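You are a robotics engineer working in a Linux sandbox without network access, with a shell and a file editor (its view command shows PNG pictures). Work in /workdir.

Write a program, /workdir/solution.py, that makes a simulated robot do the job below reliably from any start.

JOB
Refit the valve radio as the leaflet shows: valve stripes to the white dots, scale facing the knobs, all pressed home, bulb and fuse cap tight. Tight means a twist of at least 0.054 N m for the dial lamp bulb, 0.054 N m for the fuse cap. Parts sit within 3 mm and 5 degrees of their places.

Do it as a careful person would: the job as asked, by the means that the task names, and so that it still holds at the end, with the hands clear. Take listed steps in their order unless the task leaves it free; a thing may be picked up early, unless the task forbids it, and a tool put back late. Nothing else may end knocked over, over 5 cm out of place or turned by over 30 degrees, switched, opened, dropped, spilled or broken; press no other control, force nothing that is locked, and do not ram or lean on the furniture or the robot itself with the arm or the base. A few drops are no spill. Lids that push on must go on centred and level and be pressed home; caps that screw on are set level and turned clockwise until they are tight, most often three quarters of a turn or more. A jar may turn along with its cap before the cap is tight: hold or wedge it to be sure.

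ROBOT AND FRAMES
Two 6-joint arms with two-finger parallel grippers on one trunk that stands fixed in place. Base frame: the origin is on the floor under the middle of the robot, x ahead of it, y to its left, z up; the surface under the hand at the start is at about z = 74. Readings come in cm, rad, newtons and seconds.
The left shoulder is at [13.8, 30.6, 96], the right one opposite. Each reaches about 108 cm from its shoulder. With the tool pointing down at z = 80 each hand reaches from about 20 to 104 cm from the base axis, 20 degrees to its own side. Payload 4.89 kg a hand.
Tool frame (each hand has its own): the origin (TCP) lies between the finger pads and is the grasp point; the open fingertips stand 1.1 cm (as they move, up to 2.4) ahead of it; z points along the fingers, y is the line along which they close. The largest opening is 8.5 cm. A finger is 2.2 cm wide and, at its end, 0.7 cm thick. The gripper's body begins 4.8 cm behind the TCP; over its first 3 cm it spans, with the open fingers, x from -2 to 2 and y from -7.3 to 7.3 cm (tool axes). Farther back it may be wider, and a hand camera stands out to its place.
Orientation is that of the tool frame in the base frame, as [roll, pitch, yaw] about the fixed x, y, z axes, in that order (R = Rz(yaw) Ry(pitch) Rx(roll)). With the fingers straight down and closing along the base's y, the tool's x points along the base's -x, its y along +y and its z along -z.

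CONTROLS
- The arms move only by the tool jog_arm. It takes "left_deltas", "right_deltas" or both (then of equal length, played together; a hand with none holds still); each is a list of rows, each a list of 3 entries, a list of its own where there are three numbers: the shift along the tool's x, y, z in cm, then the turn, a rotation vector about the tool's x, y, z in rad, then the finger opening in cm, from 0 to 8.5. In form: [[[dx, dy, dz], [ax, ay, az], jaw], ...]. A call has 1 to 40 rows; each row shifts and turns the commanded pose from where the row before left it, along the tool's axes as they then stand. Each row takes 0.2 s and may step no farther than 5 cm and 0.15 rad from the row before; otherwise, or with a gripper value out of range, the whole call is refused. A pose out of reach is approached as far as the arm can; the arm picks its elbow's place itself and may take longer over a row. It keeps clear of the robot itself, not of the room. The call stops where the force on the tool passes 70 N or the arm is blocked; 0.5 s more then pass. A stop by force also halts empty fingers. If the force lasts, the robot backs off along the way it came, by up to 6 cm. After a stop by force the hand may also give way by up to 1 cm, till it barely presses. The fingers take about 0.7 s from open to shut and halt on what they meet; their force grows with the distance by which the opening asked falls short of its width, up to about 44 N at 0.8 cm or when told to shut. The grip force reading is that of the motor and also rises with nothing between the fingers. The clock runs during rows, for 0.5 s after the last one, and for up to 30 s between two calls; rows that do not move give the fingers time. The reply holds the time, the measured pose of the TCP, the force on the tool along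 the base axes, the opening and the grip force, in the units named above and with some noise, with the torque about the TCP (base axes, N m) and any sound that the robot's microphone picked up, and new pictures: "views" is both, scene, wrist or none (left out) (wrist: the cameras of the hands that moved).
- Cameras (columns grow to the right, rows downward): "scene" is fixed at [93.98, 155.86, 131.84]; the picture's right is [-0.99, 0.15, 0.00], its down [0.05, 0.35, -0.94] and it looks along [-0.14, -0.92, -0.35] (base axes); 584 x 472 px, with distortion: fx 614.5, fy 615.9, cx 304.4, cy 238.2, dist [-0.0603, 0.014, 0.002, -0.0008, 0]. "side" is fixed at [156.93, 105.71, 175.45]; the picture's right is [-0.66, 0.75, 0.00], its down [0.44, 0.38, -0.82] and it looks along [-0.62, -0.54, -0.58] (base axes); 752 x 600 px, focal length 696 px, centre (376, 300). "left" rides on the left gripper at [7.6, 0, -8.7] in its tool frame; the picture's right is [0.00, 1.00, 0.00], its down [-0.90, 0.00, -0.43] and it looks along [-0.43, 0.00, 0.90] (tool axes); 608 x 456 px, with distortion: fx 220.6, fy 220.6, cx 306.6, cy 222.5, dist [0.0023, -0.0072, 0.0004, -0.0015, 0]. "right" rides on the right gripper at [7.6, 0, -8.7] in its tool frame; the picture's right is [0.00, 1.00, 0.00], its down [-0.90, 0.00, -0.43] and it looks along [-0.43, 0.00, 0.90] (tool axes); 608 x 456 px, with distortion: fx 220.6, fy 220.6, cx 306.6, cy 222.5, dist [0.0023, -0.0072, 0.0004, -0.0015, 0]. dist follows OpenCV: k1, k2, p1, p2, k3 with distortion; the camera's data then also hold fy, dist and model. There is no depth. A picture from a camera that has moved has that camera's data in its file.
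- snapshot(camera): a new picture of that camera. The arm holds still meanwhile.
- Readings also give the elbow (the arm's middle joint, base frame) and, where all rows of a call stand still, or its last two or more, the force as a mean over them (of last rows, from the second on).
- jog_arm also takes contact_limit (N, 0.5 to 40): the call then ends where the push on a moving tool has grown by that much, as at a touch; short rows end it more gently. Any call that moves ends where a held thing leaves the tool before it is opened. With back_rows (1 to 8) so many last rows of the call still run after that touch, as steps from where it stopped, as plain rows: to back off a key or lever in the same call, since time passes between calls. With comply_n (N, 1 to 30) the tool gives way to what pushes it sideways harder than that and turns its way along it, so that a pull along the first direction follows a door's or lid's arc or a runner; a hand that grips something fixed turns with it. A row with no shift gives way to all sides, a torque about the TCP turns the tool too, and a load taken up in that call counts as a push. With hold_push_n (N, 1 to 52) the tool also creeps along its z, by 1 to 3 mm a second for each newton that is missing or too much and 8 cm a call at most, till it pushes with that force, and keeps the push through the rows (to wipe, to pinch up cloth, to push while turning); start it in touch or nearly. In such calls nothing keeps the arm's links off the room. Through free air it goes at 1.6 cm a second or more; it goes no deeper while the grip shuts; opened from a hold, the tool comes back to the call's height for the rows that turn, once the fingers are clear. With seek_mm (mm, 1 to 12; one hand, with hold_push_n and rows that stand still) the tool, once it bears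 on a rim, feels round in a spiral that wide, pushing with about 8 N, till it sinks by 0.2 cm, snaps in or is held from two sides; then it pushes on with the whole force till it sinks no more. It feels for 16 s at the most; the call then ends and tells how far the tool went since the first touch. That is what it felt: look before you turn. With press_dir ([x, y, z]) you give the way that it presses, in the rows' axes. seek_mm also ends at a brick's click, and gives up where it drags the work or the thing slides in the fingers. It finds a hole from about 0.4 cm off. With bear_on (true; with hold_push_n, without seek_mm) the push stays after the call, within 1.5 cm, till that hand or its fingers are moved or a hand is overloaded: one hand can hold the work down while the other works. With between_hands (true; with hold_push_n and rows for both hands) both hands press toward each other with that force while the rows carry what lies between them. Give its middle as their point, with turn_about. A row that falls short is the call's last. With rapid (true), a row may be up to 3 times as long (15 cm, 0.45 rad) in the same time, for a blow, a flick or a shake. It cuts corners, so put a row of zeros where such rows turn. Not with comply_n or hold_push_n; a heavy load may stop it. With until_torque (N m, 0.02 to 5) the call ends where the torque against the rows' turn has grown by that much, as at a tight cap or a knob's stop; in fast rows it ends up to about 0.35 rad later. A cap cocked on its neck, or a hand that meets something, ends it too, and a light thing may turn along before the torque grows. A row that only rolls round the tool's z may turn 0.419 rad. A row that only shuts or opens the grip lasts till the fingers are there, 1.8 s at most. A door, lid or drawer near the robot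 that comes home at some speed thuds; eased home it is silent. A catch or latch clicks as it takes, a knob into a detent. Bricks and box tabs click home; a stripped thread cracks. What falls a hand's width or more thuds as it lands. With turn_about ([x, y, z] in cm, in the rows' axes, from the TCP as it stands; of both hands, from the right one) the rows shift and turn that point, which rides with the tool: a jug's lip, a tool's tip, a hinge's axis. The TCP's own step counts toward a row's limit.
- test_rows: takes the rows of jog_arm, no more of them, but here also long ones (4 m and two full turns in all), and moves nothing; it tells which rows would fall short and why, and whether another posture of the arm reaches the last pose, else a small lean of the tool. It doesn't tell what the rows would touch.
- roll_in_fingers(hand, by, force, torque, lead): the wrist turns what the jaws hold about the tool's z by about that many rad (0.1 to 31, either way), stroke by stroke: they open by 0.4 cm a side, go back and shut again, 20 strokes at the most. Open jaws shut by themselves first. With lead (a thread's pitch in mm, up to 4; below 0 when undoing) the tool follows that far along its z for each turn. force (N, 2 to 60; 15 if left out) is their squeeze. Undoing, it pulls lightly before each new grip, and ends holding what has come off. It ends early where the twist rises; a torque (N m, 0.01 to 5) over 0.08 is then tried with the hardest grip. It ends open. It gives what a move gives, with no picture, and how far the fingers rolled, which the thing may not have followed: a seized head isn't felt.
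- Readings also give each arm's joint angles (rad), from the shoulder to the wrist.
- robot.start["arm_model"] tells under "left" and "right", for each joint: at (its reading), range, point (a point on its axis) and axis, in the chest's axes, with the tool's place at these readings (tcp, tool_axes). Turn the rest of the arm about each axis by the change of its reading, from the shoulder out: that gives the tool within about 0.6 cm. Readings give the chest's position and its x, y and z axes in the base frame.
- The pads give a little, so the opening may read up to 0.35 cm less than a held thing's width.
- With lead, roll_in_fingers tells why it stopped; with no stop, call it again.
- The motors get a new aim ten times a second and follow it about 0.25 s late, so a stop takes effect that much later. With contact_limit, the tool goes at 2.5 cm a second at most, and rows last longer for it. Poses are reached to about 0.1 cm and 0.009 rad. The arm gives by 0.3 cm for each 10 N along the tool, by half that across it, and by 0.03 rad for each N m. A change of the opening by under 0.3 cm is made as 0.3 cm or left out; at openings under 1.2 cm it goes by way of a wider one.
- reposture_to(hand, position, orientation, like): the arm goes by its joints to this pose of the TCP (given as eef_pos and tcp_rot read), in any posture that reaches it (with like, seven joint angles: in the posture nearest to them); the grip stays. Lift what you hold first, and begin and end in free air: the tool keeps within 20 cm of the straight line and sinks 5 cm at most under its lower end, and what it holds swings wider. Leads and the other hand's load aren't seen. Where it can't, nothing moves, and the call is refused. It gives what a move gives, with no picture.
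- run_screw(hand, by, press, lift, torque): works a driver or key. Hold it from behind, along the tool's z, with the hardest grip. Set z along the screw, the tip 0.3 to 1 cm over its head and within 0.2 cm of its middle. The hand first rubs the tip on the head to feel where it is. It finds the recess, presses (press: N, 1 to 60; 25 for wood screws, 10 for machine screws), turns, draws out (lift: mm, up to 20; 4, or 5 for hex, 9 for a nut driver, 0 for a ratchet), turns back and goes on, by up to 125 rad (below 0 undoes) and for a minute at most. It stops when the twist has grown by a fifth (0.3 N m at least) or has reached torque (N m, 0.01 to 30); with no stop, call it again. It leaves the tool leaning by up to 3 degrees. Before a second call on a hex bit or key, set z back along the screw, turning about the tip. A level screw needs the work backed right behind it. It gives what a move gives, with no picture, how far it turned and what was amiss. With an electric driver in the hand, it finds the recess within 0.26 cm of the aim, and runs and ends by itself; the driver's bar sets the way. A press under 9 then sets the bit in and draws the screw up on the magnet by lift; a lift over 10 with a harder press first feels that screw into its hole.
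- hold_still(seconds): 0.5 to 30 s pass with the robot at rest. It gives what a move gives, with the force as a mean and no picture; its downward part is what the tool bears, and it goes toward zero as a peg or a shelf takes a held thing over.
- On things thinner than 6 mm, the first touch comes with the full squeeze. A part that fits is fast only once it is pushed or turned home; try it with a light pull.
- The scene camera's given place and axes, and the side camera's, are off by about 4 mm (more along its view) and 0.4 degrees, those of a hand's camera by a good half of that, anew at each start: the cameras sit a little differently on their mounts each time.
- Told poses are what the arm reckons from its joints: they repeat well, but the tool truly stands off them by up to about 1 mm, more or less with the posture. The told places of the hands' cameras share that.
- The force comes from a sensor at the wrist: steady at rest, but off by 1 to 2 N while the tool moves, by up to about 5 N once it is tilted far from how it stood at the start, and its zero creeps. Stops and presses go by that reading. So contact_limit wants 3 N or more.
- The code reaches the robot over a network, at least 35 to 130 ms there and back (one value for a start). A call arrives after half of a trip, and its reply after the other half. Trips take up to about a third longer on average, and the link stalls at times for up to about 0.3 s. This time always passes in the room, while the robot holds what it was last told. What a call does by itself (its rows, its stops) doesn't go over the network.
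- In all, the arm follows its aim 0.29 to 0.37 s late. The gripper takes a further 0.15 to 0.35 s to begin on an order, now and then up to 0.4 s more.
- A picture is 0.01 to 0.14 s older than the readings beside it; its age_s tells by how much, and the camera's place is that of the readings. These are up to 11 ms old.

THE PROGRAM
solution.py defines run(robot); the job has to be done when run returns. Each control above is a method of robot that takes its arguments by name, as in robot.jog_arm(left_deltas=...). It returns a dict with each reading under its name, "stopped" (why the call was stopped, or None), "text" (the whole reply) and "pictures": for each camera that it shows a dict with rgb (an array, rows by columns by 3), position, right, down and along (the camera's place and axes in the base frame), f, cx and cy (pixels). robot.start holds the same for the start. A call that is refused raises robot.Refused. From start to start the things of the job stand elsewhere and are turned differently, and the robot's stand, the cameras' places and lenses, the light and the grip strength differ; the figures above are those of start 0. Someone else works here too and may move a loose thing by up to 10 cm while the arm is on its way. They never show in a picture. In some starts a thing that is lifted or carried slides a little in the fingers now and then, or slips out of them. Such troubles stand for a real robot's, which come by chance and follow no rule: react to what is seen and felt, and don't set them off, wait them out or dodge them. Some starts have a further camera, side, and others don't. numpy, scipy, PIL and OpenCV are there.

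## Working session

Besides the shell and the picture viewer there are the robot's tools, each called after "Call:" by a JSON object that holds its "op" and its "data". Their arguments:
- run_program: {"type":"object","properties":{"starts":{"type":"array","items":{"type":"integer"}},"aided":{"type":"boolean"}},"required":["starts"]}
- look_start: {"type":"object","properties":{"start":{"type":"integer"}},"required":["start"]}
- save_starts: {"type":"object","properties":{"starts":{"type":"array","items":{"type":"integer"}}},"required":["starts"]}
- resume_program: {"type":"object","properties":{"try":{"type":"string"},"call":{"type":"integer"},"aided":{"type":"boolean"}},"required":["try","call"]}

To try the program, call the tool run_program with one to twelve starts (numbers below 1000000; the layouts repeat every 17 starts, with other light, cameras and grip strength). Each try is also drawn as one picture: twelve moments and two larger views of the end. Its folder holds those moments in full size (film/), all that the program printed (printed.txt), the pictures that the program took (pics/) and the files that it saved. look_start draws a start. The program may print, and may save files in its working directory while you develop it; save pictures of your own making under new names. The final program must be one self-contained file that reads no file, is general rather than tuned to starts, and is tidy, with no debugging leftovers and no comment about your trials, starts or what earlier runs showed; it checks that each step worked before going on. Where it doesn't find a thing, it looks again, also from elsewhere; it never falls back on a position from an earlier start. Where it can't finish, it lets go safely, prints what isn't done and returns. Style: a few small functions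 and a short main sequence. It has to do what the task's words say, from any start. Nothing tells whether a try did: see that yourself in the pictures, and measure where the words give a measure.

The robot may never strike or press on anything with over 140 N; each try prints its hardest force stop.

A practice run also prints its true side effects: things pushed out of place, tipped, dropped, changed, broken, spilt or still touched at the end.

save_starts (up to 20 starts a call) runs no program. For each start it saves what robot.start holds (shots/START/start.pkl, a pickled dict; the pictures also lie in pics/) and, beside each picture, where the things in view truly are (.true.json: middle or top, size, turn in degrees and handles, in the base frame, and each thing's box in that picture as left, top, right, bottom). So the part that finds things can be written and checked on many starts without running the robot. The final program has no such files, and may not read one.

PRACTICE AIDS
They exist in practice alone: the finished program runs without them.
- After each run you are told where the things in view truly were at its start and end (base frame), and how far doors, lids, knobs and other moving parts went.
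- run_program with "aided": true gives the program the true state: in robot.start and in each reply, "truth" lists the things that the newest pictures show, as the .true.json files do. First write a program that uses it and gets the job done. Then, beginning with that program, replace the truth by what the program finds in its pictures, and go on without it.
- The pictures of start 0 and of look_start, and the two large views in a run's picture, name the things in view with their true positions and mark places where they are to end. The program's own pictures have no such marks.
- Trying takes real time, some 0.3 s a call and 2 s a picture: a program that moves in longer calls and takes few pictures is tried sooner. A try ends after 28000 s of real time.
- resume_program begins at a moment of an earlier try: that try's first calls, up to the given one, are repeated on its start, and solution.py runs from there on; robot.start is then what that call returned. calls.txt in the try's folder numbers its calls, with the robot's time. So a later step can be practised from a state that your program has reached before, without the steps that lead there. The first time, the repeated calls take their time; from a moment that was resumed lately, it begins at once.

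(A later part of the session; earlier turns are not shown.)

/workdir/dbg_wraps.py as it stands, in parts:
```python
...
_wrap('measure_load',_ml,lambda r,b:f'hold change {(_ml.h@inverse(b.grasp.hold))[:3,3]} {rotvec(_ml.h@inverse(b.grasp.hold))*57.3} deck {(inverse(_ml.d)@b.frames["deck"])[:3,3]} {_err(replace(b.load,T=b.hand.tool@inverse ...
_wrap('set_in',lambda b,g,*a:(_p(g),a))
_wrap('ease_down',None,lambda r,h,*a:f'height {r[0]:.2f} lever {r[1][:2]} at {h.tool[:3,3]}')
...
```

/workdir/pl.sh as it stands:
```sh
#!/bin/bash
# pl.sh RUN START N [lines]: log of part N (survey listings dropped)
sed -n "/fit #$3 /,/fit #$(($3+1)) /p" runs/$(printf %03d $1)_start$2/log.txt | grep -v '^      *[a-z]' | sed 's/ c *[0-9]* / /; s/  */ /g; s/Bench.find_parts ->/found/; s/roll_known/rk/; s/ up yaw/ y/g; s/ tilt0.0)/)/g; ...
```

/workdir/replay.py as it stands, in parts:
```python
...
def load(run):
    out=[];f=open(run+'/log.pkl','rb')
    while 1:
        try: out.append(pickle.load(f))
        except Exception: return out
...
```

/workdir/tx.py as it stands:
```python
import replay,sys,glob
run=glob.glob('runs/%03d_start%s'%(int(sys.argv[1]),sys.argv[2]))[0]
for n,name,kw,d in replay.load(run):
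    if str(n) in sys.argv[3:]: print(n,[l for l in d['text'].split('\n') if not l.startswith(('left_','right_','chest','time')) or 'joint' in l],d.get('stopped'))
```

```bash
cd /workdir && python tx.py 29 48 843 844 846 | cut -c1-420; python - <<'E'
import replay,numpy as np,glob
L=replay.load('runs/029_start48');print([ (j['range']) for j in L[0][3]['arm_model']['left']['joints']] if 'joints' in L[0][3]['arm_model']['left'] else L[0][3]['arm_model']['left'])
J=[]
for run in sorted(glob.glob('runs/029*')):
    h='right' if run.endswith('43') else 'left'
    for n,name,kw,d in replay.load(run):
        if name=='jog_arm' and h+'_deltas' in kw and 'out of reach' not in d['text']: J.append(d[h+'_joint angles'])
J=np.array(J);print(J.min(0),J.max(0));np.save('v/J.npy',J)
m=J[:,4]>3.3;print(np.unique(J[m][:,[3,4,5,6]].round(1),axis=0)[::3])
E
./pl.sh 29 48 6 40;  tail -qn1 v/rd*.txt | cut -c1-100
```

```text
843 ['left_joint angles: [-0.335, 1.475, 0.0, 0.218, 2.234, 1.056, -1.038]', 'right_joint angles: [-0.897, -0.745, 0.0, 2.004, 1.258, 1.571, -0.897]', "left joints allow a turn about the tool's z of: [1.92, -4.014]"] None
844 ['left_joint angles: [-0.339, 1.609, 0.0, 0.021, 2.173, 1.045, -1.049]', 'left hand out of reach, approached as far as the arm can: row 8 (row 8: joint 3 at its end (1 is at the shoulder); short by 0.5 cm and 0.0 rad)', 'right_joint angles: [-0.897, -0.745, 0.0, 2.004, 1.258, 1.571, -0.897]', "left joints allow a turn about the tool's z of: [1.92, -4.014]"] None
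846 ['left_joint angles: [-0.34, 1.616, 0.0, 0.03, 2.194, 1.051, -1.04]', 'left hand out of reach, approached as far as the arm can: row 1 (row 1: joint 3 at its end (1 is at the shoulder); short by 0.8 cm and 0.0 rad)', 'right_joint angles: [-0.897, -0.745, 0.0, 2.004, 1.258, 1.571, -0.897]', "left joints allow a turn about the tool's z of: [1.92, -4.014]"] None
{'at': [-0.71244, -0.44017, 0.0, 2.07991, 1.63939, 1.57115, -0.71175], 'range': [[-2.96706, 2.96706], [-1.65806, 1.95477], [0.0, 0.0], [0.03491, 2.86234], [-1.15192, 4.76475], [-2.96706, 2.96706], [-3.05433, 3.05433]], 'point': [[6.0, 42.0, 0.0], [15.02, 31.56, 0.0], [15.02, 31.56, 0.0], [-7.25, 29.63, 38.45], [22.35, 55.2, 35.75], [30.65, 45.58, 35.75], [38.21, 52.12, 25.74]], 'axis': [[0.0, 0.0, -1.0], [-0.6537, 0.7568, 0.0], [0.0, 0.0, 0.0], [-0.6537, 0.7568, 0.0], [0.6537, -0.7568, 0.0], [0.7568, 0.6537, -0.0004], [0.0006, 0.0, 1.0]], 'slides': [False, False, False, False, False, False, False], 'tcp': [38.2, 52.12, 11.54], 'tool_axes': [[-1.0, -0.0006, 0.0006], [-0.0006, 1.0, 0.0], [-0.0006, 0.0, -1.0]]}
[-0.984 -0.648  0.     0.019  0.578  0.492 -2.995] [0.911 1.613 0.    2.648 4.173 2.567 3.002]
[[ 1.6  3.4  0.8 -0.6]
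 [ 1.7  3.4  0.8 -0.6]
 [ 1.7  3.4  1.5 -0. ]
 [ 1.7  3.5  1.6 -0. ]
 [ 1.8  3.4  1.1 -0.4]
 [ 1.8  3.4  1.4 -0.2]
 [ 1.8  3.5  1.2 -0.3]
 [ 1.8  3.5  1.4 -0.2]
 [ 1.8  3.7  1.3 -0.1]
 [ 1.8  3.8  1.3 -0.1]
 [ 1.8  3.8  1.8  0.1]
 [ 1.9  3.4  2.4 -2.4]
 [ 1.9  3.6  1.3 -0.2]
 [ 1.9  3.7  2.2 -2.7]
 [ 2.   3.6  2.3 -2.6]
 [ 2.   3.7  2.2 -2.7]
 [ 2.   3.9  1.6  0. ]
 [ 2.1  3.4  0.9 -0.7]
 [ 2.1  3.4  1.  -0.6]
 [ 2.1  3.5  1.7  0.2]
 [ 2.1  3.5  2.  -0.1]
 [ 2.1  3.6  1.8 -0.3]
 [ 2.1  3.7  0.8  2.6]
 [ 2.1  3.9  1.9 -3. ]
 [ 2.2  3.5  0.6  2.3]
 [ 2.2  3.6  0.6  2.3]
 [ 2.2  3.6  1.7  0.1]
 [ 2.2  3.6  1.9  0.4]
 [ 2.2  3.7  1.6 -0.5]
 [ 2.2  3.7  2.3 -2.5]
 [ 2.2  3.8  1.4  0. ]
 [ 2.2  3.8  2.4 -2.5]
 [ 2.2  4.   1.4 -0.1]
 [ 2.3  3.5  1.7  0.1]
 [ 2.3  3.7  1.7  0.4]
 [ 2.4  3.4  1.4 -0.2]
 [ 2.4  3.5  1.4 -0.2]
 [ 2.4  3.6  2.1  0.2]
 [ 2.4  3.7  1.7  0.2]
 [ 2.4  3.8  1.7  0.2]
 [ 2.4  4.   1.4 -0.1]
 [ 2.5  3.6  2.   0.6]
 [ 2.5  3.8  1.6  0. ]
 [ 2.5  3.8  2.   0.5]
 [ 2.5  3.9  2.  -0.1]
 [ 2.5  4.1  0.7  2.4]
 [ 2.6  3.9  0.7  2.4]]
 696 1090s fit #6 detector
 700 1098s found detector (76.17 51.24 75.49 ax123 el-2) r0.72 err[-0.03 -0.02 -0.02] tyaw-174.0 ttilt92
 700 1098s inspect -> (76.17 51.24 75.49 ax123 el-2) rk False err[-0.03 -0.02 -0.02] tyaw-174.0 ttilt92
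 700 1098s next_move -> 12 options; tilt60 z4.8 x2.1 w2.64 sl0.2 c6.8 goal(83.16 52.78 75.10 y105) seat=False
 710 1118s !! pick it slipped out of the fingers
 716 1128s found detector (69.82 43.70 75.49 ax128 el-2) r0.70 err[-0.04 -0.14 -0.02] tyaw113.0 ttilt92
 720 1136s found detector (69.82 43.72 75.49 ax128 el-2) r0.62 err[-0.03 -0.11 -0.02] tyaw113.0 ttilt92
 720 1136s inspect -> (69.82 43.72 75.49 ax128 el-2) rk False err[-0.03 -0.11 -0.02] tyaw113.0 ttilt92
 720 1136s next_move -> 225 options; tilt30 z5.7 x1.0 w2.64 sl0.7 c1.2 goal(83.15 52.75 75.10 y165) seat=False
 733 1160s pick -> True open 2.67
 735 1166s stripe_roll -> None
 735 1166s measure_load -> dh [-0.04 0.01 0.04] [0.09 0.35 0. ] deck [-0.04 0.01 0. ] err[0.03 0.04 0. ] tyaw-151.0 ttilt0
 735 1166s set_in ('(83.18 52.74 75.10 y165)', (np.float64(1.2999999999999972), np.float64(1.699999999999997), 3, 3, np.float64(0.8499999999999972)))
 755 1187s ease_down -> height 0.01 lever [ 0.29 -4. ] at [82.38 52.28 80.78]
 761 1198s found detector (83.15 52.66 75.11 y165 tilt0.4) r0.72 err[-0.07 -0.06 0.05] tyaw-152.0 ttilt0
 763 1201s stripe_roll -> None
 765 1204s stripe_roll -> None
 767 1209s stripe_roll -> None
 769 1212s stripe_roll -> 314 -> (83.16 52.68 75.11 y119 tilt0.4)
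 769 1212s inspect -> (83.16 52.68 75.11 y119 tilt0.4) rk True err[-0.06 -0.04 0.05] tyaw-152.0 ttilt0
 769 1212s next_move -> 948 options; tilt0 z6.0 x0.0 w2.64 sl0.7 c0.1 goal(72.47 29.32 77.35 y-135) seat=True
 782 1231s pick -> True open 2.6
 784 1235s stripe_roll -> 0 -> (72.54 29.28 80.17 y-135 tilt0.5)
 784 1235s measure_load -> dh [ 0.02 -0.03 -0.04] [ 0.26 -0.05 0. ] deck [-0.01 -0.1 0. ] err[-0.09 0. 0.11] tyaw-45.0 ttilt0
 784 1235s set_in ('(72.40 29.40 77.35 y-135)', (1.25, 1.65, 10, 27, 0.8))
 799 1251s heard: snap
 800 1252s ease_down -> height -0.02 lever [ 0. -0.21] at [72.39 29.33 83.37]
 802 1255s fit #7 output
 229  373s c 69     survey -> ({'deck': '(73.37 28.50 78.60 up yaw-135 tilt0.0)', 'rack': '(90.18 54
```

```bash
cd /workdir && sed -i "s/_wrap('set_in',lambda b,g,\*a:(_p(g),a))/_wrap('set_in',lambda b,g,*a:(_p(g),np.round(a,2).tolist()))/" dbg_wraps.py; sed -i 's/| cut -c1-${W/| sed "s\/np.float64\/\/g; s\/9999999[0-9]*\/\/g" | cut -c1-${W/' pl.sh; ./pl.sh 29 42 4 60 | grep -v "found\|next_move" | awk '/ease_down/{printf "%s/",$6; next} {print}' | cut -c1-200; echo; ./pl.sh 29 34 4 90 | grep -v "found\|next_move" | awk '/ease_down/{printf "%s/",$6; next} {print}' | cut -c1-200; ls runs/029*/state_m* | wc -l
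```

```text
 374 602s fit #4 capacitor
 378 611s pin_roll -> 9 -> (98.03 37.63 75.53 ax-18 el0)
 378 611s inspect -> (98.03 37.63 75.53 ax-18 el0) rk True err[-0.01 -0.05 0.03] tyaw-18.0 ttilt90
 391 639s pick -> True open 3.08
 393 644s pin_roll -> 17 -> (55.14 37.53 77.33 ax42 el-1)
 393 644s measure_load -> dh [-0.01 0.04 0.03] [ 0.52 -0.14 16.7 ] deck [-0. 0. 0.] err[ 0.04 0.01 -0.01] tyaw98.0 ttilt90
 393 644s set_in ('(55.06 37.64 75.53 ax42 el0)', (1, 0.6, 2.2, 2.2, 0.55))
0.04/ 412 669s pin_roll -> 31 -> (54.91 37.75 75.58 ax42 el-0)
 412 669s inspect -> (54.91 37.75 75.58 ax42 el-0) rk True err[ 0.03 0.02 -0.03] tyaw132.0 ttilt90
 425 693s pick -> True open 3.08
 427 698s measure_load -> dh [ 0.05 -0.01 -0.03] [ 0.06 -0.51 0. ] deck [0.05 0.01 0. ] err[-0. 0.07 0.06] tyaw108.0 ttilt0
 427 698s set_in ('(80.43 28.12 77.35 y45)', (1.25, 1.65, 10, 18, 0.8))
1.31/1.31/1.32/1.32/1.30/1.31/1.32/1.30/1.28/1.30/1.33/1.33/1.32/1.31/1.33/1.33/1.29/1.31/1.31/ 646 939s !! set_in it did not go in
 649 946s measure_load -> dh [-0.06 -0.01 0.02] [ 0.01 0.44 -0. ] deck [-0.03 -0.05 0. ] err[0.02 0.04 0.07] tyaw-162.0 ttilt1
 649 946s set_in ('(83.24 52.81 75.10 y135)', ((1.2), (1.6), 3, 3, (0.84)))
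0.09/ 674 979s inspect -> (83.31 52.87 75.20 y135 tilt0.1) rk True err[0.01 0.06 0.12] tyaw-162.0 ttilt0
 687 1001s pick -> True open 3.08
 689 1006s measure_load -> dh [ 0.02 -0.02 -0.05] [-0.71 -0.3 0. ] deck [-0.02 0.04 0. ] err[-0.02 -0.05 -0.01] tyaw108.0 ttilt1
 689 1006s set_in ('(80.46 28.19 77.35 y45)', (1.25, 1.65, 10, 27, 0.8))
1.28/1.27/1.28/1.28/1.27/1.28/1.30/1.27/1.30/1.16/1.30/1.29/1.28/1.28/

 382 677s fit #4 capacitor
 386 687s pin_roll -> 2 -> (87.86 72.56 75.53 ax-45 el0)
 386 687s inspect -> (87.86 72.56 75.53 ax-45 el0) rk True err[-0.03 -0.12 0.03] tyaw46.0 ttilt90
 399 715s pick -> True open 3.02
 401 718s pin_roll -> 174 -> (71.46 44.99 77.24 ax15 el0)
 401 718s measure_load -> dh [-0. -0.01 0.01] [ 0.14 -0.05 174.1 ] deck [ 0.05 -0.03 0. ] err[-0.03 0.01 0.06] tyaw106.0 ttilt90
 401 718s set_in ('(71.51 44.89 75.53 ax15 el0)', (1, 0.6, 2.2, 2.2, 0.55))
0.04/ 418 741s pin_roll -> 183 -> (71.49 44.89 75.57 ax15 el0)
 418 741s inspect -> (71.49 44.89 75.57 ax15 el0) rk True err[-0.01 -0.08 -0.02] tyaw106.0 ttilt90
 429 760s pick -> True open 3.1
 431 766s pin_roll -> -2 -> (83.90 24.54 80.42 y-137 tilt0.1)
 431 766s measure_load -> dh [-0. 0.01 0.29] [ 0.14 0.04 -2.25] deck [-0.15 0.06 0. ] err[-0.6 0.43 0.25] tyaw137.0 ttilt1
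 431 766s set_in ('(84.03 24.58 77.35 y-135)', (1.25, 1.65, 10, 18, 0.8))
1.54/1.29/1.28/1.27/1.26/1.25/1.25/1.28/1.26/1.36/1.27/1.27/1.29/1.27/1.29/1.27/1.28/1.27/1.27/ 660 1024s !! set_in it did not go in
 663 1030s pin_roll -> 17 -> (87.10 49.35 77.64 y-58 tilt0.2)
 663 1030s measure_load -> dh [-0.09 0.49 -0.48] [ 0.11 0.27 17.02] deck [0. 0. 0.] err[-0.19 -0.06 -0.13] tyaw-161.0 ttilt3
 663 1030s set_in ('(86.69 49.23 75.10 y-58)', ((1.2), (1.6), 3, 3, (0.84)))
-0.11/ 691 1067s inspect -> (86.82 49.17 75.10 y-58) rk True err[ 0.02 -0.13 0.03] tyaw-162.0 ttilt0
 704 1091s pick -> True open 3.1
 706 1095s measure_load -> dh [ 0. 0.04 -0.03] [0.63 0. 0. ] deck [-0.04 0.06 0. ] err[-0. -0.04 -0.03] tyaw120.0 ttilt0
 706 1095s set_in ('(84.10 24.51 77.35 y-135)', (1.25, 1.65, 10, 27, 0.8))
1.29/1.27/1.29/1.29/1.28/1.24/1.29/1.25/1.30/1.24/1.26/1.27/1.26/1.29/1.26/1.26/1.27/1.27/1.27/ 938 1357s !! set_in it did not go in
 941 1363s measure_load -> dh [0. 0.03 0.02] [ 0. -0.07 0. ] deck [ 0.06 -0.08 0. ] err[-0.09 -0.03 -0.02] tyaw149.0 ttilt1
 941 1363s set_in ('(86.72 49.19 75.10 y-105)', ((1.2), (1.6), 3, 3, (0.84)))
0.08/ 968 1398s inspect -> (86.66 49.28 75.18 y-105 tilt0.2) rk True err[-0.05 -0.02 0.1 ] tyaw148.0 ttilt0
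 981 1419s pick -> True open 3.02
 983 1423s measure_load -> dh [ 0.01 0.04 -0.01] [ 0.49 -0.07 0. ] deck [-0.09 0.02 0. ] err[-0. -0.03 -0.04] tyaw118.0 ttilt0
 983 1423s set_in ('(83.91 24.66 77.35 y-135)', (1.25, 1.65, 10, 27, 0.8))
1.27/1.16/1.27/1.28/1.29/1.27/1.27/1.28/1.29/1108 1565s heard: snap
-0.01/1111 1569s fit #5 bulb
16
```

```bash
cd /workdir && for s in 34 35 36 38 42 43 45 46 47 48 49; do echo "== $s"; ./pl.sh 29 $s 4 200 | grep "pin_roll\|measure_load\|next_move\|ease_down" | awk '/ease_down/{printf "%s/",$6; next} {print}' | sed 's/deck \[[^]]*\]//; s/measure_load ->//; s/next_move -> [0-9]* options;//; s/^ *[0-9]* [0-9]*s//' | cut -c1-110 | head -9; done; ps aux | grep replay.py | head -3;  ls runs/029*/state_m* | wc -l
```

```text
== 34
 pin_roll -> 2 -> (87.86 72.56 75.53 ax-45 el0)
  tilt90 z2.8 x1.3 w3.06 sl0.7 c7.3 goal(71.51 44.89 75.53 ax15 el0) seat=False
 pin_roll -> 174 -> (71.46 44.99 77.24 ax15 el0)
  dh [-0. -0.01 0.01] [ 0.14 -0.05 174.1 ]  err[-0.03 0.01 0.06] tyaw106.0 ttilt90
0.04/ 418 741s pin_roll -> 183 -> (71.49 44.89 75.57 ax15 el0)
  tilt50 z4.9 x1.5 w3.06 sl0.7 c2.9 goal(83.89 24.52 77.35 y-135) seat=True
 pin_roll -> -2 -> (83.90 24.54 80.42 y-137 tilt0.1)
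  dh [-0. 0.01 0.29] [ 0.14 0.04 -2.25]  err[-0.6 0.43 0.25] tyaw137.0 ttilt1
1.54/1.29/1.28/1.27/1.26/1.25/1.25/1.28/1.26/1.36/1.27/1.27/1.29/1.27/1.29/1.27/1.28/1.27/1.27/ 663 1030s pin_
== 35
 pin_roll -> 1 -> (71.67 61.85 75.53 ax-106 el0)
  tilt50 z4.9 x1.5 w3.06 sl0.4 c3.0 goal(80.43 28.30 77.35 y45) seat=True
 pin_roll -> 176 -> (71.68 61.83 75.53 ax-106 el0)
  tilt40 z6.7 x1.2 w3.06 sl0.2 c3.3 goal(80.43 28.30 77.35 y-135) seat=True
  dh [-0.03 0.04 0.09] [ 0.39 0.28 -0. ]  err[0.07 0.02 0.03] tyaw139.0 ttilt0
1.03/1.31/1.05/1.02/1.13/1.11/1.05/1.28/1.28/1.27/1.29/1.28/1.28/1.27/1.07/1.27/1.29/1.27/1.28/1018 1464s  dh 
0.12/1044 1499s  tilt0 z5.4 x0.0 w3.06 sl0.7 c-0.3 goal(80.41 28.28 77.35 y-135) seat=True
  dh [ 0.02 -0.04 -0.07] [ 0.32 0.02 -0. ]  err[-0.03 0.02 0. ] tyaw136.0 ttilt0
0.99/0.06/
== 36
 pin_roll -> 2 -> (104.52 46.25 75.53 ax-3 el0)
  None seat=True
 pin_roll -> 0 -> (103.43 45.39 75.53 ax-3 el0)
  tilt110 z2.2 x1.8 w3.06 sl0.4 c6.0 goal(54.41 40.52 75.53 ax27 el0) seat=False
 pin_roll -> 3 -> (54.38 40.49 77.28 ax27 el-0)
  dh [0.01 0.02 0.02] [ 0.35 -0.11 2.85]  err[-0.08 -0. 0.05] tyaw-63.0 ttilt90
0.00/ 298 485s pin_roll -> -3 -> (54.36 40.72 75.53 ax26 el0)
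  tilt30 z5.9 x0.8 w3.06 sl0.7 c0.4 goal(80.30 28.16 77.35 y45) seat=True
  dh [-0.04 -0.03 0.07] [-0.3 0.37 -0. ]  err[-0.01 0.13 0.19] tyaw139.0 ttilt0
== 38
 pin_roll -> 26 -> (76.35 46.87 75.53 ax-167 el0)
  tilt40 z7.1 x1.5 w3.06 sl0.7 c3.5 goal(83.25 52.74 75.10 y135) seat=False
  dh [ 0. -0. 0.02] [ 0.28 0.28 -0. ]  err[-0.02 -0.2 -0.16] tyaw-152.0 ttilt1
-0.08/ 304 512s  tilt0 z5.4 x0.0 w3.06 sl0.7 c-0.2 goal(66.72 30.40 77.35 y38) seat=True
  dh [-0.13 -0.48 -0.48] [ 0.17 0.03 -0. ]  err[ 0.17 -0.64 -0.53] tyaw112.0 ttilt1
0.61/-0.73/ 371 614s pin_roll -> 0 -> (68.47 28.80 80.13 ax86 el0)
  tilt110 z2.4 x1.2 w3.06 sl0.7 c6.4 goal(66.31 46.96 75.53 ax-154 el0) seat=False
 pin_roll -> -0 -> (66.44 47.02 77.36 ax-154 el1)
  dh [ 0.02 0. -0.12] [-0.1 0.32 -0.11]  err[-0.03 -0.13 -0.01] tyaw-64.0 ttilt90
== 42
 pin_roll -> 9 -> (98.03 37.63 75.53 ax-18 el0)
  tilt110 z3.2 x1.2 w3.06 sl0.7 c5.1 goal(55.06 37.64 75.53 ax42 el0) seat=False
 pin_roll -> 17 -> (55.14 37.53 77.33 ax42 el-1)
  dh [-0.01 0.04 0.03] [ 0.52 -0.14 16.7 ]  err[ 0.04 0.01 -0.01] tyaw98.0 ttilt90
0.04/ 412 669s pin_roll -> 31 -> (54.91 37.75 75.58 ax42 el-0)
  tilt40 z6.5 x1.1 w3.06 sl0.7 c1.0 goal(80.46 28.20 77.35 y45) seat=True
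  dh [ 0.05 -0.01 -0.03] [ 0.06 -0.51 0. ]  err[-0. 0.07 0.06] tyaw108.0 ttilt0
1.31/1.31/1.32/1.32/1.30/1.31/1.32/1.30/1.28/1.30/1.33/1.33/1.32/1.31/1.33/1.33/1.29/1.31/1.31/ 649 946s  dh [
0.09/ 674 979s  tilt0 z5.4 x0.0 w3.06 sl0.7 c-0.3 goal(80.41 28.18 77.35 y45) seat=True
== 43
 pin_roll -> 179 -> (92.67 -39.80 75.53 ax-117 el0)
  None seat=True
 pin_roll -> 133 -> (92.50 -41.36 75.53 ax-117 el0)
  tilt75 z6.4 x1.2 w3.06 sl0.7 c4.5 goal(41.37 -48.18 75.53 ax-27 el0) seat=False
 pin_roll -> 51 -> (41.24 -48.26 77.31 ax-26 el0)
  dh [-0.05 -0.05 -0.08] [ 0.02 0.5 51.04]  err[-0.01 -0.03 0.02] tyaw64.0 ttilt90
0.05/ 274 464s pin_roll -> 151 -> (41.42 -48.20 75.56 ax-27 el0)
  tilt30 z5.1 x0.8 w3.06 sl0.7 c0.4 goal(65.18 -38.22 77.35 y94) seat=True
  dh [-0.06 0.05 0.06] [ 0.16 0.4 -0. ]  err[ 0.04 -0.04 0. ] tyaw10.0 ttilt1
== 45
 pin_roll -> -0 -> (86.81 39.09 75.53 ax157 el0)
  tilt60 z6.1 x1.4 w3.06 sl0.7 c2.3 goal(72.34 31.05 77.35 y123) seat=True
  dh [-0.03 0.04 -0.02] [0.12 0.19 0. ]  err[-0.01 -0.05 -0.01] tyaw-160.0 ttilt0
1.27/1.07/1.29/1.28/1.26/1.24/1.21/1.27/1.27/1.12/1.26/1.28/1.28/1.26/1.29/1.27/1.28/1.26/1.28/ 766 1062s  dh 
0.11/ 790 1093s  tilt0 z4.8 x0.0 w3.06 sl0.7 c-0.3 goal(72.30 31.04 77.35 y-58) seat=True
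  dh [ 0. -0.02 -0.05] [ 0.25 -0.28 -0. ]  err[-0.04 -0.06 0.01] tyaw21.0 ttilt0
1.22/-0.03/
== 46
  tilt40 z4.8 x0.3 w3.06 sl0.7 c1.2 goal(88.73 47.62 75.10 y165) seat=False
 pin_roll -> 1 -> (89.17 47.61 77.90 y166 tilt0.8)
  dh [-0.37 0. -0.07] [0.05 0.54 0.87]  err[ 0.43 0.02 -0.17] tyaw-105.0 ttilt0
-0.08/ 342 564s  tilt0 z5.4 x0.0 w3.06 sl0.7 c-0.2 goal(80.59 28.23 77.35 y45) seat=True
  dh [ 0.03 -0.05 0.03] [-0.22 -0.21 -0. ]  err[ 0.07 -0. -0.08] tyaw135.0 ttilt0
-0.13/
== 47
 pin_roll -> 0 -> (64.02 44.49 75.53 ax29 el0)
  tilt50 z4.2 x1.6 w3.06 sl0.7 c3.1 goal(83.35 52.75 75.10 y105) seat=False
 pin_roll -> -5 -> (83.36 52.71 77.90 y99 tilt0.5)
  dh [-0.03 -0.02 0.01] [ 0.45 0.24 -5.34]  err[-0.01 -0.09 0.03] tyaw-168.0 ttilt0
0.04/ 315 538s  tilt0 z5.4 x0.0 w3.06 sl0.7 c-0.3 goal(80.51 27.94 77.35 y45) seat=True
  dh [ 0.02 -0.05 -0. ] [-0.53 -0.14 0. ]  err[ 0.08 -0.1 -0.06] tyaw138.0 ttilt0
-0.07/
== 48
 pin_roll -> -7 -> (62.98 43.10 75.53 ax84 el0)
  tilt30 z5.9 x0.8 w3.06 sl0.7 c0.3 goal(80.39 28.16 77.35 y45) seat=True
  dh [-0.01 -0.08 0.02] [-0.51 0.1 -0. ]  err[-0.05 -0.02 0.07] tyaw132.0 ttilt0
0.01/
== 49
 pin_roll -> 166 -> (108.78 38.24 75.53 ax41 el0)
  None seat=True
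 pin_roll -> -0 -> (107.09 37.09 75.53 ax41 el0)
  tilt110 z2.8 x2.2 w3.06 sl0.7 c8.3 goal(58.96 38.95 75.53 ax11 el0) seat=False
 pin_roll -> 176 -> (58.97 38.91 77.34 ax11 el0)
  dh [ 0.02 -0.02 0.03] [ -0.14 -0.04 176.14]  err[0.02 0. 0.05] tyaw103.0 ttilt90
0.03/ 534 892s pin_roll -> -5 -> (58.94 39.17 75.55 ax11 el-0)
  tilt40 z6.5 x1.1 w3.06 sl0.7 c0.9 goal(83.97 24.57 77.35 y45) seat=True
  dh [-0.04 -0.06 0. ] [-0.22 0.39 -0. ]  err[ 0.01 -0.02 0.08] tyaw136.0 ttilt1
agent     7764  0.0  0.0   4324  2672 ?        S    17:14   0:00 grep replay.py
29
```

```bash
cd /workdir && grep -n "set_in\|ease_down" runs/029_start35/log.txt | sed -n '/80.4[0-9] 28/,$p' | sed -n '1,5p;21,26p' | cut -c1-110; cat > fc.py <<'E'
"fc.py RUN START a b: relative pose/force rows"
import replay,sys,glob,numpy as np
run=glob.glob('runs/%03d_start%s'%(int(sys.argv[1]),sys.argv[2]))[0];a,b=int(sys.argv[3]),int(sys.argv[4])
h='right' if int(sys.argv[2])%17 in(5,9) else 'left';p0=None
from scipy.spatial.transform import Rotation as R
for n,name,kw,d in replay.load(run):
    if a<=n<=b and name!='snapshot':
        p,F,T=[np.array(d[h+k]) for k in('_eef_pos','_wrist_force','_torque')];r=R.from_euler('xyz',d[h+'_tcp_rot'])
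        if name=='hold_still': p0,F0,T0,r0=p,F,T,r;print(n,'hold',p);continue
        if p0 is None: continue
        print(n,'d %5.2f %5.2f %5.2f'%tuple(p-p0),'yaw %4.1f'%np.degrees((r*r0.inv()).as_rotvec()[2]),'F %4.1f %4.1f %4.1f'%tuple(F-F0),'T %5.2f %5.2f %5.2f'%tuple(T-T0),'SNAP'*('snap' in d['text']))
E
```

```text
269: 754 1171s c150   set_in ('(80.48 28.23 77.35 up yaw-135 tilt0.0)', (1.25, 1.65, 10, 18, 0.8))
270: 771 1190s c150     ease_down -> height 1.03 lever [ 0.49 -0.05] at [79.41 29.1  85.04]
271: 783 1203s c150     ease_down -> height 1.31 lever [ 0.28 -1.42] at [79.29 28.93 85.26]
272: 801 1224s c150     ease_down -> height 1.05 lever [0.86 0.16] at [79.49 29.14 85.07]
273: 821 1246s c150     ease_down -> height 1.02 lever [ 1.48 -1.02] at [79.46 29.05 85.04]
289:1015 1458s c151     !! set_in it did not go in
293:1018 1464s c152     set_in ('(83.17 52.90 75.10 up yaw-75 tilt0.0)', (np.float64(1.2999999999999972), np.f
294:1038 1487s c152       ease_down -> height 0.12 lever [0.58 1.15] at [82.06 52.42 81.85]
303:1059 1524s c154   set_in ('(80.40 28.28 77.35 up yaw-135 tilt0.0)', (1.25, 1.65, 10, 27, 0.8))
304:1073 1540s c154     ease_down -> height 0.99 lever [-0.    0.94] at [80.39 28.17 83.8 ]
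306:1086 1554s c154     ease_down -> height 0.06 lever [0.19 0.1 ] at [80.22 28.29 82.85]
```

```bash
cd /workdir; ls; wc -l src/*.py; ls v/rd*.txt; tail -n 3 v/rd*.txt; ps aux | grep -c replay
```

```text
a1.py
a10.py
a11.py
a2.py
a3.py
a4.py
a5.py
a6.py
a7.py
a8.py
a9.py
b1.py
b2.py
ba0.pkl
ba0.py
bak
calls.py
col.pkl
col.py
dbg.py
dbg_wraps.py
dev.py
ds.py
e1.py
e2.py
e3.py
e4.py
e5.py
ed.py
ex1.py
ex2.py
ex3.py
ex4.py
ex5.py
ex6.py
ex7.py
fake.py
fc.py
fk.sh
geo.py
lab.py
labels.pkl
lg.sh
lib0.py
meas.py
mk.sh
mont.py
o1.py
o2.py
o3.py
o4.py
o5.py
o6.py
o7.py
o8.py
ortho.py
pics
pl.sh
redump.sh
replay.py
rp.py
runs
sch.py
shots
solution.py
src
start0
t1.py
t2.py
t3.py
t4.py
t5.py
t6.py
tx.py
v
xlib.py
   79 src/10_geometry.py
   56 src/20_kinematics.py
   65 src/25_hand.py
  133 src/30_pictures.py
  144 src/35_models.py
  131 src/40_fitting.py
  167 src/45_finding.py
  113 src/50_solids.py
  125 src/55_planning.py
  173 src/60_bench.py
  168 src/65_looking.py
  323 src/70_handling.py
  116 src/80_main.py
 1793 total
v/rd35.txt
v/rd42.txt
v/rd45.txt
==> v/rd35.txt <==
1732 2590s c188     stripe_roll -> 358 -> (81.70 38.72 80.24 up yaw-137 tilt0.6)
1732 2590s c188   measure_load -> hold change [-0.01  0.01  0.03] [-0.19 -0.16 -2.  ] deck [0.02 0.01 0.  ] err[ 0.05  0.01 -0.02] tyaw-41.0 ttilt0
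1732 2590s c188   set_in ('(81.65 38.71 77.35 up yaw-135 tilt0.0)', (1.25, 1.65, 10, 27, 0.8))
==> v/rd42.txt <==
2253 3273s c143     ease_down -> height 0.09 lever [-0.29  0.17] at [58.37 25.04 81.67]
failed ['capacitor', 'mixer']
calls 2256 time 3277.3 cpu 143

==> v/rd45.txt <==
3
```

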